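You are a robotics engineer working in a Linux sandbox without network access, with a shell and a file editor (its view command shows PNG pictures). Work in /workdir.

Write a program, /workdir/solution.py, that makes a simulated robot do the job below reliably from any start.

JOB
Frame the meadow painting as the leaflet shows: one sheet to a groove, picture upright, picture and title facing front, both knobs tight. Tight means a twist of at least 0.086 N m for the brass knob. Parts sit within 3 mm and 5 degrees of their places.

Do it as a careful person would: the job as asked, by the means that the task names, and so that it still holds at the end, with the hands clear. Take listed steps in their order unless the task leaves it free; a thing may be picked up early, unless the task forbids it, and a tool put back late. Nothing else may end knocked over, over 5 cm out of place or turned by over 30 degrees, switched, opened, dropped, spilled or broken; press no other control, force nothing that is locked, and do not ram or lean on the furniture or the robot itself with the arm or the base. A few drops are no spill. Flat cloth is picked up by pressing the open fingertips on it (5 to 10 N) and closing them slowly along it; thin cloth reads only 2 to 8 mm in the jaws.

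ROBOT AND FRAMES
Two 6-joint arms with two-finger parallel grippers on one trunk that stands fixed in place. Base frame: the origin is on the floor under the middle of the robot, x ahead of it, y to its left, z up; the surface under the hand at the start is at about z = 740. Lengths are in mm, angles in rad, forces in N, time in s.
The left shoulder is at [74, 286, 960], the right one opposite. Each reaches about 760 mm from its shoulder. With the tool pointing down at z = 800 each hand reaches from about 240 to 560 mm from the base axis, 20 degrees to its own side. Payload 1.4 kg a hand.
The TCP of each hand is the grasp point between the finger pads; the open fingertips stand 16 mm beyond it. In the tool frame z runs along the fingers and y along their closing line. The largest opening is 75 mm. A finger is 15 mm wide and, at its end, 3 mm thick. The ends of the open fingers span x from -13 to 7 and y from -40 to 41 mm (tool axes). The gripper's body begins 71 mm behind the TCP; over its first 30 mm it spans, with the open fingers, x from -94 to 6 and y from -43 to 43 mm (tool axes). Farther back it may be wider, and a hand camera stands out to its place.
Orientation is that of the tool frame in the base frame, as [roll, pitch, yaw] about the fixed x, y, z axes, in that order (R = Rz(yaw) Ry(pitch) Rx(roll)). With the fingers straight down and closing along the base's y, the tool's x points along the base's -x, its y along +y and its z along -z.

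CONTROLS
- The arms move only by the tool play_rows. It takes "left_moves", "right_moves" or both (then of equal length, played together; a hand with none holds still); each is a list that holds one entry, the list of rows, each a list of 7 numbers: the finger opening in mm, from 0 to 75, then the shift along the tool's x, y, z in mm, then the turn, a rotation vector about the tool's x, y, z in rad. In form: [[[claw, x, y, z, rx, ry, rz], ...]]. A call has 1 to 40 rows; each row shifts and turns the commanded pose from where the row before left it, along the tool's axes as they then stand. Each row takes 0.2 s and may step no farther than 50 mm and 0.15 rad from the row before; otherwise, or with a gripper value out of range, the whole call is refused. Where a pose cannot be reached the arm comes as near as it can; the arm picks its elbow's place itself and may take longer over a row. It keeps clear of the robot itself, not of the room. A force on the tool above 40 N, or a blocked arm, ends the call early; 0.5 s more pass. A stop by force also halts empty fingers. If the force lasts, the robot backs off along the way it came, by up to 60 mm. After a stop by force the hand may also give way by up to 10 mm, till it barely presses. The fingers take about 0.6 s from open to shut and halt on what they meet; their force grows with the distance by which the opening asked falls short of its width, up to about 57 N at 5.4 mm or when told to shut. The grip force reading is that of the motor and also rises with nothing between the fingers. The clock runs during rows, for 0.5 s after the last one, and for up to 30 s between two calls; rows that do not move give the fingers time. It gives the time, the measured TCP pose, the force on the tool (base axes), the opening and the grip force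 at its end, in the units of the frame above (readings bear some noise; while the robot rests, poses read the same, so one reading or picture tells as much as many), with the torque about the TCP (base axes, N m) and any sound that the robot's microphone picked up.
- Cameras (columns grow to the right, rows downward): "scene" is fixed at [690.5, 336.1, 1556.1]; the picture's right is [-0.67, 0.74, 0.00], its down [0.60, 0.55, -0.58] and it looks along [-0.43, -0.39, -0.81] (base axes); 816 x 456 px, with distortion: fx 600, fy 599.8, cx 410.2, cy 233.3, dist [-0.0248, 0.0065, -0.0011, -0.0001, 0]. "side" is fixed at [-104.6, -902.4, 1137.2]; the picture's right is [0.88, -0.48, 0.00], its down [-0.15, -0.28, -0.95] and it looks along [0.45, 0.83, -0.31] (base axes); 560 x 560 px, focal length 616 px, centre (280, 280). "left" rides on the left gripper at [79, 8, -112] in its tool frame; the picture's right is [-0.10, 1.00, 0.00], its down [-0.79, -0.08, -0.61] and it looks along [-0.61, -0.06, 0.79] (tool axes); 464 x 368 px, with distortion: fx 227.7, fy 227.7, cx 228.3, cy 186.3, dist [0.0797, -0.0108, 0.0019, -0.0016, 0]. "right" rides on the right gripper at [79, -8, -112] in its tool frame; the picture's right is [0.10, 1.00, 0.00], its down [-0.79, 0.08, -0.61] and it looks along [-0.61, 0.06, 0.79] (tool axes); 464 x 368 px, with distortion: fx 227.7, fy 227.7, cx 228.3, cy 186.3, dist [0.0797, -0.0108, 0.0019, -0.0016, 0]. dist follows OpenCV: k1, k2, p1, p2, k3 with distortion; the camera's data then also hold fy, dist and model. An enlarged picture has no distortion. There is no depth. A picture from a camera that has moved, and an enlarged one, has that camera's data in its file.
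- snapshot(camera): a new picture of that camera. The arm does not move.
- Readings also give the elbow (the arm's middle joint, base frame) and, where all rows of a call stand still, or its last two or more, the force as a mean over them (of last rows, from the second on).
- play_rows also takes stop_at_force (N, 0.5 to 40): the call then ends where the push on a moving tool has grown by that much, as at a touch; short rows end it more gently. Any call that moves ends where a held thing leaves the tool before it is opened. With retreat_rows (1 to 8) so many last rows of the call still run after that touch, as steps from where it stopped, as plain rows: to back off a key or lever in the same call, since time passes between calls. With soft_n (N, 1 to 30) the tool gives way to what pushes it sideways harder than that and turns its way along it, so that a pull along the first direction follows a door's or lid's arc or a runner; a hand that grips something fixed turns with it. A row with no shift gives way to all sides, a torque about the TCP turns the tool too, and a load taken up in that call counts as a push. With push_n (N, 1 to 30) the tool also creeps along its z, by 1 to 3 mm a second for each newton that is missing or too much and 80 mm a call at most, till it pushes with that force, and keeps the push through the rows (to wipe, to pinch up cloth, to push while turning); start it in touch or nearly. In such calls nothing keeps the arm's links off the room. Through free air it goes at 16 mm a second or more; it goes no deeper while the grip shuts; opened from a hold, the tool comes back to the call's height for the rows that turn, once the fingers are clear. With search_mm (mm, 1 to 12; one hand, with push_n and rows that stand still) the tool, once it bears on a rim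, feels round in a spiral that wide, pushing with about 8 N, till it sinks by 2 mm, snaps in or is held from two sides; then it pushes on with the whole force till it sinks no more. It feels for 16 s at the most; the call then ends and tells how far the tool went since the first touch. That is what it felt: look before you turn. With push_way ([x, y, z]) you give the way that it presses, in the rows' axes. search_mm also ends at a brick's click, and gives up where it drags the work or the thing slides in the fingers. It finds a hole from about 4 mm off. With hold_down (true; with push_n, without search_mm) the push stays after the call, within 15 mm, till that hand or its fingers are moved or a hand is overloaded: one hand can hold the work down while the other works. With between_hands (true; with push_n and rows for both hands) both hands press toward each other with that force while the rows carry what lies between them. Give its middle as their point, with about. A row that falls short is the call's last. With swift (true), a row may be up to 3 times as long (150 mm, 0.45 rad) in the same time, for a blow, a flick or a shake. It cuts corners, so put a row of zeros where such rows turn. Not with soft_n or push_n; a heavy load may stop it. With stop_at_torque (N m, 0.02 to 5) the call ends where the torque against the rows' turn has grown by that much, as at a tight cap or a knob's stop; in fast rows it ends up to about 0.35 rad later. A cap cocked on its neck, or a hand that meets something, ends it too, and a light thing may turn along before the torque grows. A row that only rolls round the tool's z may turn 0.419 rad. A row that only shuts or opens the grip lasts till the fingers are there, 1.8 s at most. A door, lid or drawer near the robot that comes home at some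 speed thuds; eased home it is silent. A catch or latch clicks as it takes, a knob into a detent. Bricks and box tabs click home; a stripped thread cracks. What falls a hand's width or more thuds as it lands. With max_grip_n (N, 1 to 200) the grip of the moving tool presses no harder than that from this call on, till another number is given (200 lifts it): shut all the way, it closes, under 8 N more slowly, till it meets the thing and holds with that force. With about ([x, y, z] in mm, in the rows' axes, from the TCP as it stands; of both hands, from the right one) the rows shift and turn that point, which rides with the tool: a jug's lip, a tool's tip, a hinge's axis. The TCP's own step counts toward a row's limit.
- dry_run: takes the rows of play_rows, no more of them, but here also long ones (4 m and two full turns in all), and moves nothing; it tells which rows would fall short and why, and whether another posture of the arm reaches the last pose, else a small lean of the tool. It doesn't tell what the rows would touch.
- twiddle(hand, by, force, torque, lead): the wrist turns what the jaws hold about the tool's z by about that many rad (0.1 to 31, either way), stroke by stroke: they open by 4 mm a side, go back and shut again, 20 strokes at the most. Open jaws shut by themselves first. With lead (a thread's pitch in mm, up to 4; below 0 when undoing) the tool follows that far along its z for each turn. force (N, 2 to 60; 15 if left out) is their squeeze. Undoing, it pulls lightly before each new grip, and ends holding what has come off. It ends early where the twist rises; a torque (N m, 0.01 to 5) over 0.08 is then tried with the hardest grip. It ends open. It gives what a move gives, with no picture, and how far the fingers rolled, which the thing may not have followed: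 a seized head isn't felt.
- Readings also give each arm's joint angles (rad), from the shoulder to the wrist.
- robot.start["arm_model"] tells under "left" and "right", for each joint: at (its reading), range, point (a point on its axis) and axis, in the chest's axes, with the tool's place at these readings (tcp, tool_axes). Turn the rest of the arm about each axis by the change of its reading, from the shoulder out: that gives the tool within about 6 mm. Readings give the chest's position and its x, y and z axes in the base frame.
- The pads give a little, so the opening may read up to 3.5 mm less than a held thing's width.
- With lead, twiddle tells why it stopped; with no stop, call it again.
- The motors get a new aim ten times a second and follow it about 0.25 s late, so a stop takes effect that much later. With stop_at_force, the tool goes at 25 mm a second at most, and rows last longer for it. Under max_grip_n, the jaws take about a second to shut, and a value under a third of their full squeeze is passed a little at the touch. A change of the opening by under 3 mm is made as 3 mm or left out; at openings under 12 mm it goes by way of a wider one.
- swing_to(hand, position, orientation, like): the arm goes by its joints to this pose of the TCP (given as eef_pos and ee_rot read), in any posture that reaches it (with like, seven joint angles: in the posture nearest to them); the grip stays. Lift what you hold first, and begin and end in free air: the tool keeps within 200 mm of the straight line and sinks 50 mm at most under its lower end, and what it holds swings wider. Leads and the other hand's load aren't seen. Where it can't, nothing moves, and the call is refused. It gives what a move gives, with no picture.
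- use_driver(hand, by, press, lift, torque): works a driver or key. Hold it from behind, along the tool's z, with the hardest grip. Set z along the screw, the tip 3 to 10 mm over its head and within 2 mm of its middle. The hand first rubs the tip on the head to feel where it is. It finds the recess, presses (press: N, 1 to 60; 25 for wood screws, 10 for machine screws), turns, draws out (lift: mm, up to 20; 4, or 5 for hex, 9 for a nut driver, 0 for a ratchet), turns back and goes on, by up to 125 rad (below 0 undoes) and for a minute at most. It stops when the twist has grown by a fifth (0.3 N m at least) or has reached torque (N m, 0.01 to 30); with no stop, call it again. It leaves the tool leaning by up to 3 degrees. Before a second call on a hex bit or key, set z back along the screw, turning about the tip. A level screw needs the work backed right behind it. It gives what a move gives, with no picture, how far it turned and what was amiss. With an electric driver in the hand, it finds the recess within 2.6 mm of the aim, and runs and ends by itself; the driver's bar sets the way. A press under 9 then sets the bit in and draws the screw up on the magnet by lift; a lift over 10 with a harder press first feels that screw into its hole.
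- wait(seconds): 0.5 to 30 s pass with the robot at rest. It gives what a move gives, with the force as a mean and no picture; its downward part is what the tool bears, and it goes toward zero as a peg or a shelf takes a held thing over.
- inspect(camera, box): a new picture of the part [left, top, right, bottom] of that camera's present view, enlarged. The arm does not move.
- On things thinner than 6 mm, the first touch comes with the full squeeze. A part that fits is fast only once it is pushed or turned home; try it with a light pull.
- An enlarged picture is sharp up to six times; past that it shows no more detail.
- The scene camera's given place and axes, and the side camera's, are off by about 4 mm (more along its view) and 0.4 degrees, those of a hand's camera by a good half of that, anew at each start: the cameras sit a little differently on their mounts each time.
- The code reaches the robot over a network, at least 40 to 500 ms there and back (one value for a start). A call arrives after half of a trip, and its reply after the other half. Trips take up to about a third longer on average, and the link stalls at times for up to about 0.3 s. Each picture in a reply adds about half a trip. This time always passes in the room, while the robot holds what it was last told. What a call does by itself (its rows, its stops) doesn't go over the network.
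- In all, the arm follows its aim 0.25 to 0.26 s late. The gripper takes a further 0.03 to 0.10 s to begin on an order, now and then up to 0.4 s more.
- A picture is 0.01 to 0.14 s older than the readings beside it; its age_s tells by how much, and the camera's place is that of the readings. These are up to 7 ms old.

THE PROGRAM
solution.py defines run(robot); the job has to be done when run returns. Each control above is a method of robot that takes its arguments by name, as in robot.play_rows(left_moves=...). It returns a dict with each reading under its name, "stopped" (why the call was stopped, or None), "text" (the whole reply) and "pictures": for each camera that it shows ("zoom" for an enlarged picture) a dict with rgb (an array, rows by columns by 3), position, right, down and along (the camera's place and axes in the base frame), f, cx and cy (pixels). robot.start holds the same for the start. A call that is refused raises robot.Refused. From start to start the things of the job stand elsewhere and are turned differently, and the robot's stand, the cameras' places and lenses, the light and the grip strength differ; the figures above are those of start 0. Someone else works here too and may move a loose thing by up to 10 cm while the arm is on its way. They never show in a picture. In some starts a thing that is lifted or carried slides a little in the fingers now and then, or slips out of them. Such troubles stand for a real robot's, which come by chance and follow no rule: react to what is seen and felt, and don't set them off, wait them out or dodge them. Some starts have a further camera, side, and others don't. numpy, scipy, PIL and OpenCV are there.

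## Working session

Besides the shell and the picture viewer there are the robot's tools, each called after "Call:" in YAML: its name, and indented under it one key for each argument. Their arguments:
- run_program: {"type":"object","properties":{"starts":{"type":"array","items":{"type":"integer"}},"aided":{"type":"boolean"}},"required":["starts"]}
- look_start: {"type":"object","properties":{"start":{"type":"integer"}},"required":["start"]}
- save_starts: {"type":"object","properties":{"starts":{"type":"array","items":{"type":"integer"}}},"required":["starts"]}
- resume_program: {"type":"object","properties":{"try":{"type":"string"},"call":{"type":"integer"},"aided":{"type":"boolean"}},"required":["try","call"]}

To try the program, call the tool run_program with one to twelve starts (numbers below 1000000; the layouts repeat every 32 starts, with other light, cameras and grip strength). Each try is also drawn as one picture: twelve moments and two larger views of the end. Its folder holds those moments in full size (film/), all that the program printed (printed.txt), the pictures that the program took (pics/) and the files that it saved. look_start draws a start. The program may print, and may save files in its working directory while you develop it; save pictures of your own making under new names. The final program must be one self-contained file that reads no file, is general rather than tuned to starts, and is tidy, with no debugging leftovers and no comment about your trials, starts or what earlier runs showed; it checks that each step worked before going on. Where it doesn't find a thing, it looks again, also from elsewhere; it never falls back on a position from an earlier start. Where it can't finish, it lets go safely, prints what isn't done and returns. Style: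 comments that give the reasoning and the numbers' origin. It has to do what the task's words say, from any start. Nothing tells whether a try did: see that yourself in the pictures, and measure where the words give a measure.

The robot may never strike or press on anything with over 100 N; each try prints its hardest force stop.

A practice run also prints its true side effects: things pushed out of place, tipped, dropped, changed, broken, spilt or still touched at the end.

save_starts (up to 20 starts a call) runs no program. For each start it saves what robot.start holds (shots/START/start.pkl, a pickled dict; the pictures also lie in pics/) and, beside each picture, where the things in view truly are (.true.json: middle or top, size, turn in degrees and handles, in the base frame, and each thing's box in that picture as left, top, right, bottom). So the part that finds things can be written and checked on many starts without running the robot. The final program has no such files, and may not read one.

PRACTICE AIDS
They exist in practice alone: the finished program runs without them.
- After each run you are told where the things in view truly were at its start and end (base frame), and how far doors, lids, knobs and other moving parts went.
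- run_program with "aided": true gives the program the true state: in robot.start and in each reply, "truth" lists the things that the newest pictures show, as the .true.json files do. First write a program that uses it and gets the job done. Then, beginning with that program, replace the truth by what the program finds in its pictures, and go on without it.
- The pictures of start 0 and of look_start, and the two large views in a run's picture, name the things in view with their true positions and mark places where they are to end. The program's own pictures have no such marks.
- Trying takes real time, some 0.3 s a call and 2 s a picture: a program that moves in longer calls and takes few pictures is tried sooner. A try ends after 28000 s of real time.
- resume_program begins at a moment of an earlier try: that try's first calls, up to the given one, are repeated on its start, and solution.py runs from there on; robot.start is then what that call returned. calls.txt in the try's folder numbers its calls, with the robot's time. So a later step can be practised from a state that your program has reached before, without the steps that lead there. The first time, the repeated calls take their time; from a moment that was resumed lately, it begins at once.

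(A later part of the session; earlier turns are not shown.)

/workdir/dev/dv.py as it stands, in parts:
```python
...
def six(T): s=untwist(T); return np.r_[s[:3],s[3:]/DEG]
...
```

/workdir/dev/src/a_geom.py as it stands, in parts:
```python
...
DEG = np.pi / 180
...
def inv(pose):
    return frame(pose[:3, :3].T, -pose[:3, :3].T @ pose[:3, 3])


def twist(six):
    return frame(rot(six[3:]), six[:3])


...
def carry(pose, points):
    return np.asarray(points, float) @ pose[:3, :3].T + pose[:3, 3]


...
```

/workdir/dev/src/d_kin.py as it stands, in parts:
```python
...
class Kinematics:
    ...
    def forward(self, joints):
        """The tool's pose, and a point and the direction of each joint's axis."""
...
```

```bash
cd /workdir && cat dev/src/b_shapes.py dev/src/c_vision.py
```

```text
# ---------------------------------------------------------------------------
# The kit, measured in enlarged pictures. All bodies have x toward the back of
# the frame, y to its left and z up.
# ---------------------------------------------------------------------------

TABLE_Z = 740.0
FOOT_Z, BOARD_Z, RACK_Z = 762.0, 761.0, 749.0  # top faces, which hold the origins of these three
FRAME_X = 14.0  # plane of the frame on the foot
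POST_Y = 64.0
POST_HEIGHT, STUD_HEIGHT = 157.0, 28.0
RAIL_FLOOR = 14.0  # the sheets stand on the floor of the bottom rail's channel
GROOVE_PITCH, GROOVE_WIDTH = 6.2, 3.1
SHEET_WIDTH, SHEET_HEIGHT = 112.0, 148.0
TOP_HEIGHT = 20.0
SHEETS = ["backing board", "meadow painting", "window mount", "clear pane"]  # from the rear groove to the front one
POSTS, KNOBS = ["first upright", "second upright"], ["first knob", "second knob"]


def foot_shape():
    shape = Shape().box(span(0, 96), span(0, 190), (-20, 0))
    for side in (-1, 1):
        shape.rim(span(FRAME_X, 22.8), span(side * POST_Y, 12.8), 0)
    return shape.rim(span(FRAME_X, 10.8), span(0, 60.8), 0).rim(span(-29, 8.8), span(0, 40.8), 0)


def board_shape():
    shape = Shape().box(span(0, 190), span(0, 260), (-20.7, 0))
    return shape.rim(span(0, 8.8), span(85, 40.8), 0).rim(span(45, 10.8), span(-65, 60.8), 0)


def rack_shape():
    shape = Shape().box(span(0, 160), span(0, 280), (-8, 0))
    for x, y, side in itertools.product((-50, 52), (-70, 70), (-1, 1)):
        shape.box(span(x + side * 5.5, 8), span(y, 80), (0, 22))
    return shape


def post_shape():
    """Origin on the shoulder above the tenon; the grooves face +y."""
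    shape, top = Shape(), POST_HEIGHT
    shape.block((-16, 16), (-7, 7), (0, top)).box((-11, 11), (-6, 6), (-14.5, 0))
    shape.rod(0, 0, (top, top + STUD_HEIGHT - 1), 2.4).rim((-16, 16), (-7, 7), top)
    shape.line((-16, 13, 0), (-16, -7, 0), (16, -7, 0), (16, 13, 0))
    walls = [-16] + [k * GROOVE_PITCH + s * GROOVE_WIDTH / 2 for k in (-1.5, -0.5, 0.5, 1.5) for s in (-1, 1)] + [16]
    for a, b in zip(walls[::2], walls[1::2]):
        # The last 4 mm of each rib are bevelled as a lead-in for the sheets.
        shape.block((a, b), (7, 13), (0, top - 2)).line((a, 13, top - 4), (a, 13, 0), (b, 13, 0), (b, 13, top - 4))
    return shape.line((-16, -7, 0), (-16, -7, top)).line((16, -7, 0), (16, -7, top))


def rail_shape():
    """Origin on the shoulder above the tenon."""
    ys = span(0, 100.6)
    half = [(16, 0), (16, 20), (11.7, 20), (11.7, RAIL_FLOOR)]
    shape = Shape().profile(half + [(-x, z) for x, z in half[::-1]], ys).box((-5, 5), (-30, 30), (-8.5, 0))
    return shape.block((-16, 16), ys, (0, RAIL_FLOOR)).block((-16, -11.7), ys, (0, 20)).block((11.7, 16), ys, (0, 20))


def top_shape():
    """Origin under the middle; the channel for the sheets opens downward."""
    ys = span(0, 142)
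    half = [(11.7, 6), (11.7, 0), (16, 0), (16, TOP_HEIGHT)]
    shape = Shape().profile(half + [(-x, z) for x, z in half[::-1]], ys).block((-16, 16), ys, (6, TOP_HEIGHT))
    shape.block((-16, -11.7), ys, (0, 6.5)).block((11.7, 16), ys, (0, 6.5))
    return shape.ring(0, -POST_Y, TOP_HEIGHT, 3.15, 8).ring(0, POST_Y, TOP_HEIGHT, 3.15, 8)


def title_shape():
    """Origin on the shoulder above the tenon; the plate is on the sloping face."""
    section, ys = [(-8, 0), (8, 0), (8, 14.3), (-0.9, 14.3)], span(0, 68)
    shape = Shape().profile(section, ys).solid([(x, y, z) for x, z in section for y in ys])
    return shape.box((-4, 4), (-20, 20), (-8.5, 0))


def knob_shape():
    """Origin under the middle: a knurled collar with a ball on it."""
    return Shape().rod(0, 0, (1.5, 10), 8.9).ring(0, 0, 10, 8.9).ball((0, 0, 15.3), 6.3)


def sheet_shape():
    """Origin under the middle of the lower edge."""
    return Shape().box((-1, 1), span(0, SHEET_WIDTH), (0, SHEET_HEIGHT))


SHAPES = {"foot": foot_shape(), "board": board_shape(), "rack": rack_shape(), "bottom rail": rail_shape(),
          "top rail": top_shape(), "title block": title_shape(),
          **dict.fromkeys(POSTS, post_shape()), **dict.fromkeys(KNOBS, knob_shape()),
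          **dict.fromkeys(SHEETS, sheet_shape())}

# Where the board and the rack keep their parts.
STORED = {POSTS[0]: ("board", shift(62, 85)), POSTS[1]: ("board", shift(62, 15)),
          KNOBS[0]: ("board", shift(-62, 105)), KNOBS[1]: ("board", shift(-62, 60)),
          "top rail": ("board", shift(-58, -45)),
          **{name: ("rack", shift(x, y)) for name, (x, y) in zip(SHEETS, [(52, -70), (52, 70), (-50, -70), (-50, 70)])}}


def hand_shape(opening):
    """The hand in the tool's frame, measured in side views; the fingers are wedges with a straight edge at +x."""
    shape = Shape()
    sections = [(16, -6, 3), (-8, -26, 6), (-26, -44, 10), (-42, -66, 16), (-56, -95, 21), (-71, -95, 21)]
    for side in (-1, 1):
        for pair in zip(sections, sections[1:]):
            shape.solid([(x, side * (opening / 2 + y), z) for z, far, thick in pair
                         for x, y in ((6, 0), (6, thick), (far, 0), (far, min(thick, 3 + thick / 3)))])
    shape.block((-95, 6), (-42, 42), (-93, -64)).block((-96, -73), (-14, 14), (-110, -93))
    shape.rod(-44, 0, (-198, -93), 30).block((-20, 80), (-14, 14), (-130, -115))
    return shape.solid([(88 + x, y, -125 + z) for x, z in ((18, 0), (0, 18), (-18, 0), (0, -18)) for y in (-23, 23)])


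# ---------------------------------------------------------------------------
# Seeing: the edges of the shapes are fitted to the edges in the pictures
# ---------------------------------------------------------------------------

class Picture:
    """One picture, freed of distortion, with its edges sorted by direction."""

    BINS = 12

    def __init__(self, data):
        rgb = np.ascontiguousarray(data["rgb"])
        # OpenCV counts from the middle of the first pixel, the cameras from its corner.
        self.f, self.middle = data["f"], np.array([data["cx"], data["cy"]]) - 0.5
        if "dist" in data:
            def matrix(fy):
                return np.array([[self.f, 0, self.middle[0]], [0, fy, self.middle[1]], [0, 0, 1]])
            maps = cv2.initUndistortRectifyMap(matrix(data["fy"]), np.asarray(data["dist"], float), None,
                                               matrix(self.f), rgb.shape[1::-1], cv2.CV_32FC1)
            rgb = cv2.remap(rgb, *maps, cv2.INTER_CUBIC, borderMode=cv2.BORDER_REPLICATE)
        self.rgb, self.size = rgb, np.array(rgb.shape[1::-1])
        axes = np.c_[data["right"], data["down"], data["along"]]
        self.pose = frame(Rotation.from_matrix(axes).as_matrix(), data["position"])
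        # The root of the brightness gives edges in the shade the same weight as those in the light.
        self.tone = cv2.GaussianBlur(np.sqrt(rgb.astype(np.float32) * 255), (0, 0), 0.8)
        self._distances = None

    def pixels(self, points):
        return self.middle + self.f * points[..., :2] / np.maximum(points[..., 2:], 1.0)

    def rays(self, pixels):
        flat = (np.asarray(pixels, float) - self.middle) / self.f
        return np.concatenate([flat, np.ones_like(flat[..., :1])], axis=-1)

    def shows(self, pixels, border=3):
        return np.all((pixels >= border) & (pixels <= self.size - 1 - border), axis=-1)

    def sample(self, image, pixels):
        pixels = pixels.astype(np.float32)
        return cv2.remap(image, pixels[..., 0], pixels[..., 1], cv2.INTER_LINEAR, borderMode=cv2.BORDER_REPLICATE)

    def distances(self):
        """For each direction of the normal, every pixel's distance from the next such edge."""
        if self._distances is None:
            smooth = cv2.GaussianBlur(self.tone, (0, 0), 0.7)
            gx, gy = (cv2.Sobel(smooth, cv2.CV_32F, *d) for d in ((1, 0), (0, 1)))
            xx, yy, xy = (gx * gx).sum(2), (gy * gy).sum(2), (gx * gy).sum(2)
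            angle = 0.5 * np.arctan2(2 * xy, xx - yy)
            strength = np.sqrt(xx + yy) / 8
            floor = max(EDGE_FLOOR, 2.5 * float(np.median(strength)))
            dx, dy = ((strength * f(angle) * 50).astype(np.int16) for f in (np.cos, np.sin))
            found = cv2.Canny(dx, dy, floor * 50, floor * 100, L2gradient=True) > 0
            maps = []
            for k in range(self.BINS):
                alike = np.cos(2 * (angle - k * np.pi / self.BINS)) > np.cos(2 * 16 * DEG)
                far = cv2.distanceTransform((~(found & alike)).astype(np.uint8), cv2.DIST_L2, 3)
                maps.append(np.pad(np.minimum(far, 255), 1, constant_values=255))
            self._distances = np.array(maps, np.float32)
        return self._distances


EDGE_FLOOR = 1.6  # tone per pixel; the wood's grain stays under it


def place(poses, chain):
    """A chain is a list of poses and names of poses, each given in the frame of the one before."""
    pose = np.eye(4)
    for link in chain:
        pose = pose @ (poses[link] if isinstance(link, str) else link)
    return pose


class View:
    """A picture, the chain of its camera, the bodies to fit (name: shape, chain) and those that only hide."""

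    def __init__(self, picture, camera, bodies, screens=()):
        self.picture, self.camera, self.bodies, self.screens = picture, camera, bodies, list(screens)

    def trace(self, poses, spacing):
        """Pick points on all edges that this view should show."""
        picture, camera = self.picture, place(poses, self.camera)
        blockers = [(shape, inv(place(poses, chain)) @ camera, grow)
                    for group, grow in ((self.bodies.values(), -0.15), (self.screens, 0.6)) for shape, chain in group]
        self.points, names, normals = {}, [], []
        for name, (shape, chain) in self.bodies.items():
            to_camera = inv(camera) @ place(poses, chain)
            edges = shape.outline(inv(to_camera)[:3, 3])
            ends = carry(to_camera, edges)
            ahead = ends[..., 2].min(axis=1) > 15
            edges, way = edges[ahead], np.diff(picture.pixels(ends[ahead]), axis=1)[:, 0]
            length = np.linalg.norm(way, axis=1)
            counts = np.where(length < 1.5, 0, np.clip(np.round(length / spacing), 1, 400)).astype(int)
            index = np.repeat(np.arange(len(edges)), counts)
            part = np.concatenate([(np.arange(n) + 0.5) / max(n, 1) for n in counts] + [[]])[:, None]
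            points = edges[index, 0] * (1 - part) + edges[index, 1] * part
            inside = picture.shows(picture.pixels(carry(to_camera, points)))
            points, index = points[inside], index[inside]
            seen, clear = carry(to_camera, points), np.ones(len(points), bool)
            for blocker, to_body, grow in blockers:
                clear[clear] = ~blocker.hides(carry(to_body, seen[clear]), to_body[:3, 3], grow)
            self.points[name] = points[clear]
            names += [name] * int(clear.sum())
            normals.append(unit(way[index[clear]])[:, ::-1] * (1, -1))
        self.names, self.normals = np.array(names), np.concatenate(normals)

    def project(self, poses):
        to_camera = inv(place(poses, self.camera))
        return self.picture.pixels(np.concatenate(
            [carry(to_camera @ place(poses, chain), self.points[name]) for name, (_, chain) in self.bodies.items()]))

    def match(self, pixels, reach):
        """Offset along the normal from each point to the most fitting edge, and that edge's weight."""
        if not len(pixels):
            return np.zeros(0), np.zeros(0)
        steps = np.arange(-2 * reach - 2, 2 * reach + 2.1, 0.5)
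        across = pixels[:, None] + steps[:, None] * self.normals[:, None]
        along = self.normals[:, None, ::-1] * (1, -1)
        tone = np.mean([self.picture.sample(self.picture.tone, across + t * along) for t in (-2, -1, 0, 1, 2)], axis=0)
        slope = np.linalg.norm(tone[:, 2:] - tone[:, :-2], axis=2)
        before, at, after = slope[:, :-2], slope[:, 1:-1], slope[:, 2:]
        steps = steps[2:-2]
        worth = at ** 2 / (at ** 2 + (2 * EDGE_FLOOR) ** 2)
        score = np.where((at >= before) & (at > after), worth * at ** 0.25, 0) * np.exp(-0.5 * (steps / reach) ** 2)
        row, best = np.arange(len(pixels)), score.argmax(axis=1)
        bend = np.minimum(before - 2 * at + after, -1e-6)[row, best]
        offset = steps[best] + 0.5 * np.clip(0.5 * (before - after)[row, best] / bend, -1, 1)
        return offset, np.where(score[row, best] > 0, worth[row, best], 0)


class Fit:
    """Finds the free poses at which the views' bodies lie on the pictures' edges.

    `free` gives for each such pose the square root of its covariance, so that
    the unknowns z count in standard deviations and |z|^2 is their prior.
    """

    def __init__(self, poses, free, views):
        self.prior, self.views = poses, views
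        self.free = {name: root[:, np.abs(root).any(axis=0)] for name, root in free.items()}
        ends = np.cumsum([0] + [root.shape[1] for root in self.free.values()])
        self.slots = {name: slice(a, b) for name, a, b in zip(self.free, ends, ends[1:])}
        self.z = np.zeros(ends[-1])
        self.covariance = np.eye(ends[-1])
        self.support, self.count = {}, {}

    def poses(self, z=None):
        z = self.z if z is None else z
        return {**self.prior, **{name: self.prior[name] @ twist(root @ z[self.slots[name]])
                                 for name, root in self.free.items()}}

    def __getitem__(self, name):
        return self.poses()[name]

    def linearise(self, spacing):
        """Pixels of all edge points, and their derivatives by z."""
        poses = self.poses()
        nudged = [self.poses(self.z + 1e-3 * step) for step in np.eye(len(self.z))]
        found = []
        for view in self.views:
            view.trace(poses, spacing)
            pixels = view.project(poses)
            found.append((pixels, np.stack([(view.project(p) - pixels) / 1e-3 for p in nudged], axis=2)))
        return found

    def search(self, samples=3000):
        """Anneal a swarm of guesses from the prior down to about two pixels."""
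        random, found = np.random.default_rng(0), self.linearise(5)
        total = sum(len(pixels) for pixels, _ in found)
        if total < 6:
            return self
        picks = [random.random(len(pixels)) < 260 / total for pixels, _ in found]
        rates = np.concatenate([rate[pick] for (_, rate), pick in zip(found, picks)])
        _, sizes, modes = np.linalg.svd(rates.reshape(-1, len(self.z)) / np.sqrt(len(rates)), full_matrices=False)

        def scores(swarm, width):
            total = np.zeros(len(swarm))
            for view, (pixels, rate), pick in zip(self.views, found, picks):
                normals, (w, h) = view.normals[pick], view.picture.size
                bins = np.round(np.arctan2(normals[:, 1], normals[:, 0]) / np.pi * Picture.BINS).astype(int)
                u, v = (np.clip(pixels[pick, k] + 1.5 + (swarm - self.z) @ rate[pick, k].T, 0, limit + 1).astype(int)
                        for k, limit in ((0, w), (1, h)))
                far = view.picture.distances()[bins % Picture.BINS, v, u]
                # A point that has left the picture speaks neither for nor against the guess.
                total += np.where(far == 255, 0.2, 1 / (1 + (far / width) ** 2)).sum(axis=1)
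            return total / len(rates) - 0.004 * (swarm ** 2).sum(axis=1)

        swarm = np.r_[[self.z], self.z + 1.2 * random.standard_normal((3 * samples, len(self.z)))]
        width = max(2.0, sizes[0] / 7)
        for left in range(int(np.log(width / 1.5) / np.log(1.45)) + 2, -1, -1):
            ranked = swarm[np.argsort(-scores(swarm, width))]
            # Guesses that are nearly alike count once, so that rival solutions stay alive.
            cells = np.round(ranked[:samples // 2] @ modes.T * sizes / (2 * width))
            best = ranked[np.sort(np.unique(cells, axis=0, return_index=True)[1])[:8 + 8 * left]]
            stride = np.minimum(0.6, width / np.maximum(sizes, 1e-6))
            noise = random.standard_normal((samples, len(sizes))) * stride * random.uniform(0.2, 1.2, (samples, 1))
            swarm = np.r_[best, best[random.integers(len(best), size=samples)] + noise @ modes]
            width = max(1.5, width / 1.45)
        self.z = best[0]
        return self

    def refine(self, reaches=(3, 2, 1.5, 1.2)):
        """Robust Gauss-Newton steps on the distances from the points to the nearest edges."""
        for reach in reaches:
            found = self.linearise(6)
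            rate = np.concatenate([np.einsum("nk,nkd->nd", v.normals, r) for v, (_, r) in zip(self.views, found)])
            offset, worth = np.concatenate([v.match(p, reach) for v, (p, _) in zip(self.views, found)], axis=1)
            step = np.zeros(len(self.z))
            for _ in range(6):
                weight = worth / (1 + ((offset - rate @ step) / (0.5 * reach)) ** 2) ** 2
                information = np.eye(len(step)) + rate.T @ (rate * weight[:, None])
                step = np.linalg.solve(information, rate.T @ (weight * offset) - self.z)
            self.z = self.z + step
        self.covariance = np.linalg.inv(information)
        names = np.concatenate([view.names for view in self.views])
        met = (np.abs(offset - rate @ step) < 1.0) & (worth > 0.3)
        for name in {name for view in self.views for name in view.bodies}:
            self.count[name] = int(met[names == name].sum())
            self.support[name] = self.count[name] / max(1, int((names == name).sum()))
        return self

    def solve(self):
        return self.search().refine()

    def root(self, name):
        """Square root of the covariance that is left for a free pose."""
        slot = self.slots[name]
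        return self.free[name] @ np.linalg.cholesky(self.covariance[slot, slot])
```

```bash
cd /workdir && cat dev/src/d_kin.py dev/dv.py dev/probe1.py dev/t8.py
```

```text
# ---------------------------------------------------------------------------
# The arm's kinematics
# ---------------------------------------------------------------------------

JOINTS = [0, 1, 3, 4, 5, 6]  # the readings list seven joints; the third is a dummy


def wrap(angle):
    return (angle + np.pi) % (2 * np.pi) - np.pi


class Kinematics:
    """A turret, three joints in one upright plane, and a yaw and a roll joint whose axes meet."""

    def __init__(self, start, hand):
        model = start["arm_model"][hand]
        chest = frame(np.array(start["chest axes"]).T, start["chest position"])
        self.at, self.range = np.array(model["at"])[JOINTS], np.array(model["range"])[JOINTS]
        self.points = carry(chest, np.array(model["point"])[JOINTS])
        self.axes = unit(np.array(model["axis"])[JOINTS] @ chest[:3, :3].T)
        self.tool = chest @ frame(Rotation.from_matrix(np.array(model["tool_axes"]).T).as_matrix(), model["tcp"])
        self.outward = np.cross(self.axes[1], Z)
        self.wrist = self.points[5] + self.axes[5] * ((self.points[4] - self.points[5]) @ self.axes[5])

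    def forward(self, joints):
        """The tool's pose, and a point and the direction of each joint's axis."""
        pose, points, axes = np.eye(4), [], []
        for point, axis, angle in zip(self.points, self.axes, joints - self.at):
            points.append(carry(pose, point))
            axes.append(pose[:3, :3] @ axis)
            rotation = rot(axis * angle)
            pose = pose @ frame(rotation, point - rotation @ point)
        return pose @ self.tool, np.array(points), np.array(axes)

    def jacobian(self, joints):
        """Shift and turn of the tool along its own axes for each joint's turn."""
        pose, points, axes = self.forward(joints)
        return np.vstack([(np.cross(axes, pose[:3, 3] - points) @ pose[:3, :3]).T, (axes @ pose[:3, :3]).T])

    def inverse(self, poses):
        """Joint angles (elbow up) for a stack of tool poses; NaN where a pose is out of reach."""
        moved = np.reshape(poses, (-1, 4, 4)) @ inv(self.tool)
        base, normal, yaw, roll = self.points[0], self.axes[1], self.axes[4], self.axes[5]
        wrist = moved[:, :3, :3] @ self.wrist + moved[:, :3, 3] - base
        swing = np.arctan2(wrist @ normal, wrist @ self.outward)
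        back = Rotation.from_rotvec(-swing[:, None] * Z).as_matrix()
        rest = back @ moved[:, :3, :3]

        def flat(vector):  # in the arm's plane, a joint's turn is a product of complex numbers
            return vector @ Z + 1j * (vector @ self.outward)

        straight = np.cross(yaw, normal) * np.sign(np.cross(yaw, normal) @ roll)
        aside = np.cross(yaw, straight)
        lean_out = np.arcsin(np.clip(rest @ roll @ aside, -1, 1)) - np.arcsin(roll @ aside)
        pitch = np.angle(flat(rest @ roll) / flat(straight))
        upper, lower, palm = (flat(b - a) for a, b in zip(self.points[1:4], [*self.points[2:4], self.wrist]))
        reach = (flat(np.einsum("nij,nj->ni", back, wrist)) - flat(self.points[1] - base) - palm * np.exp(1j * pitch))
        cosine = (np.abs(reach) ** 2 - abs(upper) ** 2 - abs(lower) ** 2) / (2 * abs(upper) * abs(lower))
        elbow = np.arccos(np.where(np.abs(cosine) < 1, cosine, np.nan)) - np.angle(lower / upper)
        shoulder = wrap(np.angle(reach) - np.angle(upper + lower * np.exp(1j * np.nan_to_num(elbow))))
        rest = (Rotation.from_rotvec(-lean_out[:, None] * yaw) * Rotation.from_rotvec(-pitch[:, None] * normal)
                * Rotation.from_matrix(rest)).as_rotvec()
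        turns = np.c_[swing * np.sign(self.axes[0, 2]), shoulder, elbow, pitch - shoulder - elbow, lean_out,
                      rest @ roll]
        middle = self.range.mean(axis=1)
        return middle + wrap(self.at + turns - middle)

    def room(self, joints):
        """How far (rad) the joints are from their nearest end; below 0 if past it or out of reach."""
        return np.nan_to_num(np.minimum(joints - self.range[:, 0], self.range[:, 1] - joints).min(axis=-1), nan=-1.0)
# dev helpers (exec after the src files)
import pickle,time,json,sys,os
from PIL import Image,ImageDraw
np.set_printoptions(precision=2, suppress=True, linewidth=200)
def overlay(view,poses,scale=1,text='',col=None):
    view.trace(poses,5);px=view.project(poses)
    im=cv2.resize(view.picture.rgb,None,fx=scale,fy=scale,interpolation=cv2.INTER_CUBIC)
    off,w=view.match(px,1.2)
    for p,o,k in zip(px,off,w):
        c=(0,200,0) if abs(o)<1 and k>0.3 else (255,0,0)
        cv2.circle(im,(int(round((p[0]+.5)*scale*4-2)),int(round((p[1]+.5)*scale*4-2))),3,col or c,-1,cv2.LINE_AA,2)
    cv2.putText(im,text,(3,14),0,0.45,(0,0,255),1,cv2.LINE_AA)
    return im
def mont(ims,out='m0.png',cols=3,w=None):
    ims=[Image.fromarray(i) if not isinstance(i,Image.Image) else i for i in ims]
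    if w: ims=[i.resize((w,int(i.height*w/i.width)),Image.LANCZOS) for i in ims]
    cw=max(i.width for i in ims);ch=max(i.height for i in ims);rows=(len(ims)+cols-1)//cols
    W=Image.new('RGB',(cw*cols,ch*rows))
    for k,i in enumerate(ims): W.paste(i,((k%cols)*cw,(k//cols)*ch))
    W.save(out)
def rpose(r,h): return frame(Rotation.from_euler('xyz',r[h+'_ee_rot']).as_matrix(), r[h+'_eef_pos'])
def six(T): s=untwist(T); return np.r_[s[:3],s[3:]/DEG]
def tpose(t,dz=0): return level(t['centre'][0],t['centre'][1],t['centre'][2]+dz,t['yaw']+90)
def fit_dims(make,dims,fits,rounds=4,sig=None):
    """make(dims)->{name:shape}; fits: list of Fit. Joint GN on dims with per-fit poses marginalised."""
    keys=[k for k in dims if sig is None or k in sig];d0=dict(dims)
    for it in range(rounds):
        reach=[3,2,1.5,1.2,1.2,1.2,1.2,1.2][min(it,7)]
        H=np.diag([1/(sig[k] if sig else 1.)**2 for k in keys]);g=H@np.array([d0[k]-dims[k] for k in keys])
        shp=make(dims);alt=[make({**dims,k:dims[k]+0.01}) for k in keys]
        for F in fits:
            for v in F.views: v.bodies={n:(shp.get(n.rstrip('0123456789'),s),c) for n,(s,c) in v.bodies.items()}
            F.refine((reach,));found=F.linearise(4);poses=F.poses();A=[];B=[];O=[];W=[]
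            for v,(px,rate) in zip(F.views,found):
                if not len(px): continue
                o,w=v.match(px,reach);D=np.zeros((len(px),len(keys)));base=dict(v.points)
                for n,(s,c) in v.bodies.items():
                    b=n.rstrip('0123456789')
                    if b not in shp or not len(base[n]): continue
                    eye=(inv(place(poses,c))@place(poses,v.camera))[:3,3];E=s.outline(eye);P=base[n];d=E[:,1]-E[:,0]
                    t=np.clip(np.einsum('nek,ek->ne',P[:,None]-E[:,0],d)/np.maximum((d*d).sum(1),1e-9),0,1)
                    e=np.linalg.norm(P[:,None]-E[:,0]-t[...,None]*d,axis=2).argmin(1);t=t[np.arange(len(P)),e][:,None]
                    for j,a in enumerate(alt):
                        E2=a[b].outline(eye);v.points[n]=E2[e,0]*(1-t)+E2[e,1]*t
                        D[:,j]+=((v.project(poses)-px)*v.normals).sum(1)/0.01
                    v.points[n]=base[n]
                A.append(np.einsum('nk,nkd->nd',v.normals,rate));B.append(D);O.append(o);W.append(w/(1+(o/(0.6*reach))**2)**2)
            if not A: continue
            A,B,O,W=map(np.concatenate,(A,B,O,W))
            Haa=np.eye(A.shape[1])+A.T@(A*W[:,None]);Hab=A.T@(B*W[:,None]);ga=A.T@(W*O)-F.z
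            H+=B.T@(B*W[:,None])-Hab.T@np.linalg.solve(Haa,Hab);g+=B.T@(W*O)-Hab.T@np.linalg.solve(Haa,ga)
        st=np.linalg.solve(H,g);sd=np.sqrt(np.diag(np.linalg.inv(H)))
        dims={**dims,**{k:dims[k]+s for k,s in zip(keys,st)}}
    print(' '.join(f'{k}={dims[k]:.2f}({s:.2f})' for k,s in zip(keys,sd)))
    return dims
def true_world(tr):
    t={}
    for x in tr: t.setdefault(x['name'],[]).append(x)
    P=dict(foot=tpose(t['frame foot'][0],11),board=tpose(t['frame parts board'][0],11),rack=tpose(t['sheet rack'][0],-6))
    for n,(b,T) in STORED.items(): P[n]=P[b]@T
    return P
DOWN=np.diag([-1.,1,-1,1])
def rows_between(A,B,claw,step=30,ang=0.12):
    n=max(1,int(np.ceil(max(apart(A,B)[0]/step,apart(A,B)[1]*DEG/ang))))
    P=[blend(A,B,k/n) for k in range(n+1)]
    return [[float(claw),*map(float,untwist(inv(a)@b))] for a,b in zip(P,P[1:])],P
HP=np.array([(x,y,z) for x in(-13,7) for y in(-41,41) for z in(16,)]+[(x,y,z) for x in(-95,-45,8) for y in(-60,0,60) for z in(-70,-101)]+[(x,y,z) for x in(-50,8) for y in(-50,50) for z in(-30,)]+[(95,y,z) for y in(-25,25) for z in(-95,-130)]+[(x,y,-200) for x in(-100,10) for y in(-45,45)])
def run(robot):
    t={}
    for x in robot.start['truth']: t.setdefault(x['name'],[]).append(x)
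    foot=tpose(t['frame foot'][0],11);board=tpose(t['frame parts board'][0],11);rack=tpose(t['sheet rack'][0],-6)
    obs=[(Shape().block((30,95),(-5,110),(0,190)),board),(Shape().block((-60,60),(-130,130),(0,150)),rack),(Shape().block((0,999),(-900,900),(0,45)),shift(0,0,740))]
    lx=t['frame leaflet'][0]['centre'][0] if 'frame leaflet' in t else foot[0,3]+220
    obs.append((Shape().solid([(x,y,z) for x,z in((lx-120,740),(lx+30,1020),(999,1020),(999,740)) for y in(-900,900)]),np.eye(4)))
    def free(G): P=carry(G,HP);return min(s.gap(carry(inv(T),P)).min() for s,T in obs)>22 and P[:,0].min()>150
    K={h:Kinematics(robot.start,h) for h in('left','right')};cmd={h:rpose(robot.start,h) for h in K};log=[];last=[robot.start]
    def go(h,G,check=True):
        rows,P=rows_between(cmd[h],G,75)
        Q=K[h].inverse(np.array(P))
        if K[h].room(Q)[1:].min()<0.04 or np.abs(np.diff(Q,axis=0)).max()>0.3 or len(rows)>38 or (check and not all(free(p) for p in P[1:])): return False
        r=robot.play_rows(**{h+'_moves':[rows+[[75,0,0,0,0,0,0]]]});last[0]=r;cmd[h]=G
        if r['stopped'] or apart(rpose(r,h),G)[0]>6: print('off',r['stopped'],apart(rpose(r,h),G),r['text'][-200:]);cmd[h]=rpose(r,h)
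        return True
    def snap(h,tag,cam=None,box=None):
        p=robot.inspect(camera=cam or h,box=box)['pictures']['zoom'] if box else robot.snapshot(camera=h)['pictures'][h]
        log.append(dict(tag=tag,cam=cam or h,hand=h,pic=p,cmd=cmd[h],r={k:v for k,v in last[0].items() if k not in('pictures','text','truth')}))
    park={'left':shift(230,400,1010)@DOWN,'right':shift(230,-430,1015)@DOWN}
    for h in K: go(h,shift(0,0,1005-cmd[h][2,3])@cmd[h],False);print(go(h,park[h],False))
    if abs(foot[0,3]-380)<1:
        side=Picture(robot.start['pictures']['side'])
        for a in (-30,60,15):
          for claw in (75,10):
            G=shift(260,-330,1000)@turn(side.pose[:3,0],-12)@turn(Z,a)@DOWN
            if not go('right',G,False): print('no',a);continue
            robot.play_rows(right_moves=[[[claw,0,0,0,0,0,0]]*5])
            u=side.pixels(carry(inv(side.pose)@G,[-20,0,-70]));snap('right','hand','side',[int(max(0,u[0]-115)),int(max(0,u[1]-115)),int(u[0]+115),int(u[1]+115)])
        go('right',park['right'],False)
    rg=np.random.default_rng(1)
    for h in K:
        M=inv(rpose(robot.start,h))@Picture(robot.start['pictures'][h]).pose;n=0;s=1 if h=='left' else -1
        for it in range(60000):
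            tilt=rot(np.r_[rg.uniform(-1,1,2)*0.9*rg.random(),0])
            G=frame(tilt@turn(Z,rg.uniform(-120,120))[:3,:3]@DOWN[:3,:3],(rg.uniform(250,520),s*rg.uniform(-150,420),rg.uniform(810,1090) if n%2 else rg.uniform(810,900)+it/100))
            c=carry(inv(G@M),[foot[:3,3],(board if s<0 else rack)[:3,3]]);u=c[:,:2]/c[:,2:]
            if not((c[:,2]>100)&(np.abs(u[:,0])<.6)&(u[:,1]<-.05)&(u[:,1]>-.65)).any() or not free(G) or not go(h,G): continue
            snap(h,'err');n+=1
            if n%9==0:
                for d in ([15,0,0,0,0,0],[-15,0,0,0,0,0],[0,15,0,0,0,0],[0,-15,0,0,0,0],[0,0,0,0,0,.1],[0,0,0,0,0,-.1],[0,0,0,.1,0,0],[0,0,0,-.1,0,0]):
                    if go(h,G@twist(np.array(d,float))): go(h,G);snap(h,f'hys{n}')
            if n>=28: break
        print(h,n)
        for it in range(200):
            if go(h,park[h],False if cmd[h][2,3]>995 else True): break
            go(h,shift(rg.uniform(-40,20),rg.uniform(-20,20),30)@cmd[h])
    pickle.dump(dict(start=robot.start,log=log),open('log.pkl','wb'))
import glob
for f in sorted(glob.glob('dev/src/[a-d]_*.py'))+['dev/dv.py']: exec(open(f).read())
out={}
for run in ('007_start0','007_start7','007_start8'):
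    R=pickle.load(open(f'runs/{run}/log.pkl','rb'));P=true_world(R['start']['truth']);rec=[]
    K={h:Kinematics(R['start'],h) for h in('left','right')}
    bases=['board','rack']+(['foot'] if run[-1]!='7' else [])
    B={n:(SHAPES[n],[n]) for n in bases};B.update({n:(SHAPES[n],[b,T]) for n,(b,T) in STORED.items() if n not in SHEETS})
    scr=[(SHAPES[n],[b,T]) for n,(b,T) in STORED.items() if n in SHEETS[:2]]
    Fs=[]
    for e in R['log']:
        if e['tag']=='hand': continue
        p=Picture(e['pic']);H=rpose(e['r'],e['hand']);v=View(p,['h',inv(H)@p.pose],B,scr+[(hand_shape(75),['h'])])
        F=Fit({**P,'h':H},{'h':spread(8,3)},[v]).solve();F.e=e;p._distances=None;Fs.append(F)
    for it in range(3):
        acc={n:[] for n in bases}
        for F in Fs:
            G=Fit({**P,'h':F['h']},{'h':spread(3,1),**{n:spread((.4,.4,0),(0,0,.3)) for n in bases}},F.views).refine((1.5,1.2))
            if sum(G.count.values())>150:
                for n in bases:
                    if G.count[n]>40: acc[n].append(untwist(inv(P[n])@G[n]))
        for n in bases: P[n]=P[n]@twist(np.mean(acc[n],0)*1.5)
    for F in Fs:
        G=Fit({**P,'h':F['h']},{'h':spread(8,3)},F.views).refine();e=F.e;h=e['hand'];H=rpose(e['r'],h)
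        n=sum(G.count.values());sup=n/max(1,len(G.views[0].names))
        q=K[h].inverse(H)[0];qt=K[h].inverse(G['h'])[0];qc=K[h].inverse(e['cmd'])[0]
        rec.append(dict(h=h,tag=e['tag'],q=q,qt=qt,qc=qc,H=H,T=G['h'],root=G.root('h'),n=n,sup=sup,cmd=e['cmd']))
    out[run]=(K,rec)
pickle.dump(out,open('dev/err.pkl','wb'))
for r in out['007_start0'][1]:
    if r['h']=='right': print(r['tag'],r['n'],round(r['sup'],2),r['q'],(r['qt']-r['q'])/DEG,(r['qc']-r['q'])/DEG)
```

View /workdir/start0/pics/000_scene.png

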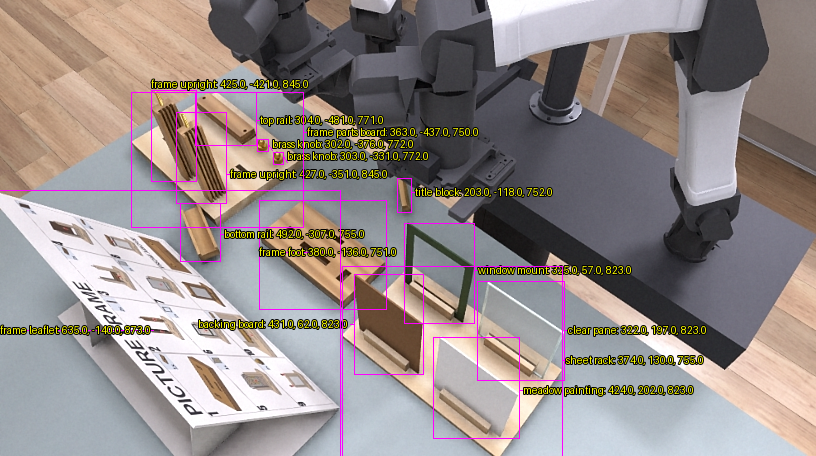

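View /workdir/start0/pics/000_side.png

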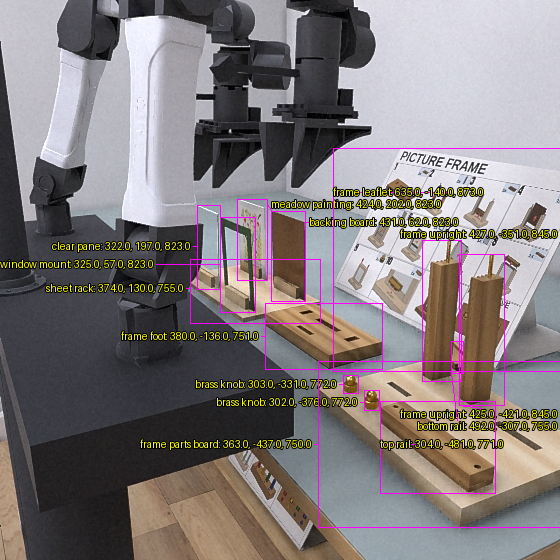

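```bash
cd /workdir && cat shots/0/pics/*scene*.true.json | head -c 3500; echo; ls shots/0/pics; python -c "
import pickle
s=pickle.load(open('shots/0/start.pkl','rb'));print(s.keys());print(s['arm_model']['right'])"
```

```text
{"time_s": 0.0, "things": [{"name": "frame foot", "centre": [380.0, -136.0, 751.0], "size": [190.0, 96.0, 22.0], "yaw": -88.0, "tilt": 0, "foot_top_z": [740.0, 762.0], "box": [259, 200, 386, 309]}, {"name": "frame upright", "centre": [427.0, -351.0, 845.0], "size": [20.0, 32.0, 201.0], "yaw": -91.0, "tilt": 0, "foot_top_z": [745.0, 946.0], "box": [176, 112, 226, 203]}, {"name": "frame upright", "centre": [425.0, -421.0, 845.0], "size": [20.0, 32.0, 201.0], "yaw": -91.0, "tilt": 0, "foot_top_z": [745.0, 946.0], "box": [151, 90, 196, 181]}, {"name": "bottom rail", "centre": [492.0, -307.0, 755.0], "size": [101.0, 32.0, 30.0], "yaw": 71.0, "tilt": 0, "foot_top_z": [740.0, 770.0], "box": [180, 203, 220, 261]}, {"name": "top rail", "centre": [304.0, -481.0, 771.0], "size": [142.0, 32.0, 20.0], "yaw": -91.0, "tilt": 0, "foot_top_z": [761.0, 781.0], "box": [195, 92, 256, 145]}, {"name": "title block", "centre": [203.0, -118.0, 752.0], "size": [68.0, 16.0, 24.0], "yaw": -130.0, "tilt": 0, "foot_top_z": [740.0, 764.0], "box": [397, 178, 411, 212]}, {"name": "clear pane", "centre": [322.0, 197.0, 823.0], "size": [112.0, 2.0, 148.0], "yaw": -87.0, "tilt": 1, "foot_top_z": [749.0, 897.0], "box": [477, 281, 564, 380]}, {"name": "window mount", "centre": [325.0, 57.0, 823.0], "size": [112.0, 2.0, 148.0], "yaw": -87.0, "tilt": 2, "foot_top_z": [749.0, 897.0], "box": [404, 223, 474, 323]}, {"name": "meadow painting", "centre": [424.0, 202.0, 823.0], "size": [112.0, 2.0, 148.0], "yaw": -87.0, "tilt": 1, "foot_top_z": [749.0, 897.0], "box": [433, 337, 519, 438]},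 {"name": "backing board", "centre": [431.0, 62.0, 823.0], "size": [112.0, 2.0, 148.0], "yaw": -87.0, "tilt": 1, "foot_top_z": [749.0, 897.0], "box": [354, 274, 423, 374]}, {"name": "brass knob", "centre": [303.0, -331.0, 772.0], "size": [18.0, 18.0, 22.0], "yaw": -91.0, "tilt": 0, "foot_top_z": [761.0, 782.0], "box": [273, 152, 283, 164]}, {"name": "brass knob", "centre": [302.0, -376.0, 772.0], "size": [18.0, 18.0, 22.0], "yaw": -91.0, "tilt": 0, "foot_top_z": [761.0, 782.0], "box": [257, 139, 268, 151]}, {"name": "sheet rack", "centre": [374.0, 130.0, 755.0], "size": [280.0, 160.0, 31.0], "yaw": -87.0, "tilt": 0, "foot_top_z": [740.0, 771.0], "box": [342, 266, 562, 460]}, {"name": "frame parts board", "centre": [363.0, -437.0, 750.0], "size": [260.0, 190.0, 21.0], "yaw": -91.0, "tilt": 0, "foot_top_z": [740.0, 761.0], "box": [131, 92, 303, 227]}, {"name": "frame leaflet", "centre": [635.0, -140.0, 873.0], "size": [420.0, 193.0, 265.0], "yaw": -90.0, "tilt": 0, "foot_top_z": [740.0, 1005.0], "box": [-11, 190, 340, 468]}]}
000_left.json
000_left.png
000_left.true.json
000_right.json
000_right.png
000_right.true.json
000_scene.json
000_scene.png
000_scene.true.json
000_side.json
000_side.png
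000_side.true.json
dict_keys(['stopped', 'text', 'time_s', 'left_eef_pos', 'left_ee_rot', 'left_contact_force', 'left_ft_torque', 'left_gripper_width', 'left_grip_force', 'left_joint angles', 'left_elbow', 'right_eef_pos', 'right_ee_rot', 'right_contact_force', 'right_ft_torque', 'right_gripper_width', 'right_grip_force', 'right_joint angles', 'right_elbow', 'chest position', 'chest axes', 'pictures', 'arm_model'])
{'at': [0.41207, 0.06231, 0.0, 1.60675, 1.46869, 1.56608, 0.41434], 'range': [[-2.58309, 3.01942], [-1.53589, 2.05949], [0.0, 0.0], [0.03491, 3.05433], [-1.53589, 1.53589], [0.03491, 3.10669], [-2.05949, 2.05949]], 'point': [[60.0, -300.0, -40.9], [78.3, -292.0, 0.0], [78.3, -292.0, 0.0], [93.4, -285.4, 263.5], [322.2, -185.4, 299.2], [358.6, -169.5, 225.3], [322.5, -185.1, 189.9]], 'axis': [[0.0, 0.0, 1.0], [-0.4005, 0.9163, 0.0], [0.0, 0.0, 0.0], [-0.4005, 0.9163, 0.0], [-0.4005, 0.9163, 0.0], [-0.9163, -0.4005, -0.0039], [0.0017, 0.0059, -1.0]], 'slides': [False, False, False, False, False, False, False], 'tcp': [278.7, -184.2, 58.8], 'tool_axes': [[-1.0, 0.0023, -0.0017], [0.0022, 1.0, 0.0059], [0.0017, 0.0059, -1.0]]}
```

```bash
cd /workdir && cat > dev/t9.py <<'EOF'
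import glob
for f in sorted(glob.glob('dev/src/[a-d]_*.py'))+['dev/dv.py']: exec(open(f).read())
from scipy.optimize import least_squares
D=pickle.load(open('dev/err.pkl','rb'))
def torques(K,q):
    pose,pts,ax=K.forward(q)
    # masses: upper arm, forearm, wrist, hand
    c=[(0.5*(pts[1]+pts[2]),1.3,2),(0.5*(pts[2]+pts[3]),1.0,3),(0.5*(pts[3]+pts[4]),0.45,4),(carry(pose,[-44,0,-166]),0.4,5),(carry(pose,[-30,0,-90]),0.8,6)]
    t=np.zeros(6)
    for p,m,n in c:
        t[:n]+=np.einsum('jk,jk->j',np.cross((p-pts[:n])/1000,[0,0,-9.81*m]),ax[:n])
    return t
def model(K,q,p,tau,use):
    dq=p[0:6]+p[6:12]*tau+p[12:18]*np.tanh(tau/0.15)+p[30:36]*(q-K.range.mean(1))
    return twist(p[18:24]*np.r_[1,1,1,1,1,1])@K.forward(q+dq)[0]@twist(p[24:30])
sig=np.r_[[3*DEG]*6,np.array([0,.3,.5,1.5,1.5,1.5])*DEG,np.array([0,1,1,1,1,1])*DEG,[3]*3,[.5*DEG]*3,[2]*3,[.3*DEG]*3,[.02]*6]
for name,mask in (('off+comp+mount',[0,1,4]),('+backlash',[0,1,2,4]),('+base',[0,1,2,3,4]),('+gain',[0,1,2,4,5]),('all',[0,1,2,3,4,5])):
  print('==',name)
  s=sig*np.repeat([k in mask for k in range(6)],6)
  for run,(KK,rec) in D.items():
    for h in KK:
        K=KK[h];R=[r for r in rec if r['h']==h and r['n']>120 and r['sup']>0.45 and r['tag']=='err']
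        for r in R: r['tau']=torques(K,r['q'])
        def res(z,raw=False):
            e=np.array([six(inv(r['T'])@model(K,r['q'],z*s,r['tau'],mask)) for r in R])
            return e if raw else np.r_[(e/np.r_[.7,.7,.7,.2,.2,.2]).ravel(),z]
        o=least_squares(res,np.zeros(len(s)),loss='soft_l1');e=res(o.x,True);p=o.x*s
        print(run[4:],h[0],len(R),'med|e|',np.median(np.abs(e),0),'off',p[:6]/DEG,'c',p[7:12]/DEG, *(('bl',p[13:18]/DEG) if 2 in mask else ()),*(('base',p[18:21],p[21:24]/DEG) if 3 in mask else ()),*(('gain',p[30:36]*100) if 5 in mask else ()))
EOF
python dev/t9.py
```

```text
== off+comp+mount
start0 l 28 med|e| [2.6  2.23 1.15 0.28 0.36 0.14] off [-1.51  1.5  -3.01  2.54 -1.14  0.78] c [-0.02  0.3  -0.01 -1.16 -0.46]
start0 r 28 med|e| [1.25 2.43 1.43 0.36 0.28 0.12] off [-0.98  4.2  -2.94  4.64  0.76  0.92] c [-0.17 -0.09  0.42  0.7  -0.62]
start7 l 24 med|e| [1.27 1.48 1.1  0.26 0.21 0.14] off [-0.64  1.89 -3.51  3.43  0.52 -1.76] c [-0.03  0.18  0.45 -0.29 -0.74]
start7 r 22 med|e| [0.68 1.15 0.63 0.19 0.13 0.09] off [-0.39  0.75 -1.55  1.82 -0.51 -0.72] c [-0.    0.03  0.85 -0.32 -0.35]
start8 l 28 med|e| [1.17 1.64 1.34 0.23 0.35 0.16] off [-0.05  2.18 -3.19  2.37  1.24 -3.96] c [-0.05  0.28  0.28 -0.12  1.36]
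start8 r 28 med|e| [1.55 0.93 0.67 0.21 0.2  0.11] off [ 0.2   0.58 -1.38  1.35  1.81  0.18] c [ 0.    0.07  0.46 -1.   -0.19]
== +backlash
start0 l 28 med|e| [2.45 2.06 1.07 0.29 0.36 0.16] off [-1.53  1.33 -2.63  2.5  -1.15  0.77] c [-0.02  0.28 -0.31 -1.49 -0.11] bl [ 0.14 -0.23  0.21  0.11 -0.14]
start0 r 28 med|e| [1.12 2.33 1.41 0.34 0.27 0.12] off [-0.95  3.84 -2.76  4.71  0.77  0.94] c [-0.17 -0.09  0.63 -2.09 -0.1 ] bl [ 0.27 -0.23 -0.05  0.75 -0.32]
start7 l 24 med|e| [1.41 1.34 1.03 0.25 0.23 0.14] off [-0.65  1.74 -3.3   3.39  0.52 -1.77] c [-0.03  0.19  0.31 -2.32 -0.13] bl [ 0.17 -0.25  0.08  0.47 -0.4 ]
start7 r 22 med|e| [0.84 0.89 0.77 0.17 0.11 0.07] off [-0.4   0.64 -1.12  1.85 -0.47 -0.73] c [ 0.   -0.04  0.58 -2.95 -0.08] bl [ 0.07 -0.12  0.17  0.7  -0.14]
start8 l 28 med|e| [1.24 1.76 1.33 0.19 0.33 0.17] off [-0.05  2.02 -2.81  2.37  1.23 -3.97] c [-0.05  0.25 -0.07 -1.48  0.19] bl [ 0.19 -0.23  0.2   0.32  0.58]
start8 r 28 med|e| [1.8  0.64 0.68 0.16 0.17 0.11] off [ 0.21  0.56 -1.24  1.25  1.83  0.2 ] c [-0.    0.08  0.01 -0.8  -0.03] bl [ 0.06 -0.13  0.24 -0.06 -0.07]
== +base
start0 l 28 med|e| [0.41 0.69 0.45 0.13 0.08 0.09] off [-0.97  0.52  1.44  1.14 -1.56  1.91] c [ 0.03 -0.1   0.37  0.69 -0.04] bl [ 0.06  0.15  0.17  0.08 -0.06] base [28.08  3.01 -0.48] [-0.04 -1.2  -0.47]
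start0 r 28 med|e| [0.58 0.3  0.21 0.09 0.08 0.13] off [-0.15 -0.37  0.11  4.14  0.47  2.25] c [ 0.05  0.09  0.4   0.14 -0.09] bl [-0.04  0.01  0.15  0.28 -0.29] base [24.18 -2.05 -0.56] [ 0.06 -0.42  0.57]
start7 l 24 med|e| [0.78 0.88 0.65 0.14 0.17 0.15] off [-0.38 -0.05  1.05  1.97  0.3  -1.  ] c [ 0.05 -0.11  0.41 -0.56 -0.04] bl [-0.01  0.11  0.19  0.27 -0.14] base [18.98  4.56 -0.67] [ 0.25 -0.62 -0.47]
start7 r 22 med|e| [0.34 0.32 0.28 0.11 0.09 0.06] off [-0.8  -0.18 -0.47  1.67 -0.48 -0.57] c [ 0.05  0.03  0.57 -0.29 -0.03] bl [-0.02 -0.05  0.04  0.24 -0.02] base [ 6.92 -0.18 -1.67] [ 0.02 -0.28  0.55]
start8 l 28 med|e| [0.36 0.38 0.37 0.09 0.08 0.11] off [-0.32  0.54  0.34  1.72  0.67 -3.52] c [0.03 0.03 0.36 0.69 0.15] bl [0.06 0.04 0.18 0.17 0.45] base [24.11  0.82 -1.36] [ 0.14 -1.13 -0.64]
start8 r 28 med|e| [0.3  0.28 0.21 0.05 0.06 0.07] off [-0.26  0.1   0.15  0.86  1.6   0.48] c [0.04 0.04 0.17 0.23 0.03] bl [0.01 0.02 0.2  0.21 0.11] base [17.44 -0.45 -1.98] [-0.09 -0.94  0.68]
== +gain
start0 l 28 med|e| [1.04 1.52 1.12 0.24 0.42 0.17] off [-1.42  2.9  -3.86  4.49 -1.3   0.81] c [-0.23  0.52 -1.32 -0.4  -0.07] bl [ 0.24 -0.27  0.48  0.47 -0.2 ] gain [-0.84  1.97 -1.2  -2.88  1.69 -0.14]
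start0 r 28 med|e| [1.22 1.37 1.23 0.36 0.26 0.32] off [ -0.59   4.61 -10.35   7.55   0.76   0.91] c [-0.26  1.32 -2.25 -1.27  0.01] bl [ 0.29 -0.34 -0.02  0.76 -0.  ] gain [-3.5   1.41  0.52 -3.89  0.8   0.03]
start7 l 24 med|e| [0.91 1.07 0.85 0.2  0.2  0.15] off [-0.17  1.42 -2.41  3.3   0.62 -1.56] c [ 0.04  0.1  -0.1  -0.06 -0.19] bl [ 0.14 -0.21  0.22  0.77 -0.7 ] gain [-1.76 -1.16 -0.3  -0.92  3.82 -0.23]
start7 r 22 med|e| [0.45 0.35 0.47 0.2  0.09 0.21] off [-0.36  0.67 -1.82  2.28 -0.49 -0.68] c [ 0.01  0.13  0.07 -1.06 -0.22] bl [ 0.07 -0.18  0.15  0.3  -0.61] gain [-1.01 -0.43 -0.25 -0.94 -0.18 -0.08]
start8 l 28 med|e| [0.78 1.23 1.06 0.16 0.23 0.18] off [ 0.4   3.06 -3.68  1.72  1.15 -3.85] c [-0.19  0.46 -0.05  0.26  0.21] bl [ 0.25 -0.27  0.1   0.83  0.68] gain [-1.71  2.2   0.64  0.4   4.05 -0.27]
start8 r 28 med|e| [0.61 0.6  0.5  0.13 0.17 0.29] off [ 0.43 -0.12 -1.55  0.97  1.81  0.31] c [ 0.11  0.17 -0.34  0.53 -0.27] bl [-0.01 -0.15  0.31  0.02 -1.27] gain [-1.16 -1.21  0.34 -0.08  1.22 -0.26]
== all
start0 l 28 med|e| [0.41 0.63 0.53 0.12 0.09 0.11] off [-0.97  0.66  1.28  1.17 -1.55  1.92] c [-0.   -0.06  0.31  0.64 -0.01] bl [0.07 0.13 0.2  0.06 0.03] base [28.27  3.35 -0.44] [-0.02 -1.18 -0.46] gain [ 0.14  0.64  0.23  0.02 -0.05  0.05]
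start0 r 28 med|e| [0.55 0.35 0.19 0.08 0.07 0.11] off [-0.18  0.68 -0.27  4.36  0.48  2.22] c [-0.11  0.16  0.33  0.16 -0.08] bl [ 0.07 -0.03  0.15  0.28 -0.26] base [23.6  -1.84 -0.96] [ 0.07 -0.41  0.58] gain [-0.23  1.82 -0.27 -0.3   0.1  -0.  ]
start7 l 24 med|e| [0.61 0.87 0.46 0.15 0.17 0.1 ] off [-0.33 -0.33  0.89  2.47  0.35 -1.08] c [ 0.12 -0.14  0.26 -0.67  0.02] bl [-0.04  0.1   0.19  0.34  0.04] base [15.87  4.73 -1.29] [ 0.24 -0.51 -0.47] gain [-0.49 -1.23 -0.3  -0.54  0.41  0.08]
start7 r 22 med|e| [0.31 0.38 0.24 0.11 0.09 0.09] off [-0.83 -0.06 -0.9   2.16 -0.47 -0.59] c [ 0.04  0.1   0.32 -1.12 -0.02] bl [-0.01 -0.1   0.04  0.21  0.02] base [ 6.77  0.04 -1.97] [ 0.03 -0.3   0.57] gain [-0.14  0.03 -0.11 -0.56 -0.97  0.03]
start8 l 28 med|e| [0.37 0.36 0.33 0.07 0.08 0.13] off [-0.35  0.88  0.78  1.46  0.66 -3.52] c [-0.03 -0.01  0.52  0.55  0.14] bl [0.09 0.08 0.17 0.08 0.42] base [24.85  0.93 -1.07] [ 0.16 -1.15 -0.63] gain [ 0.14  0.66 -0.24  0.11 -0.52 -0.01]
start8 r 28 med|e| [0.31 0.28 0.23 0.05 0.06 0.07] off [-0.26  0.37  0.02  0.89  1.59  0.48] c [0.01 0.08 0.12 0.1  0.01] bl [0.04 0.   0.2  0.2  0.04] base [17.51 -0.55 -1.91] [-0.09 -0.94  0.67] gain [-0.02  0.43 -0.06 -0.09 -0.16 -0.05]
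```

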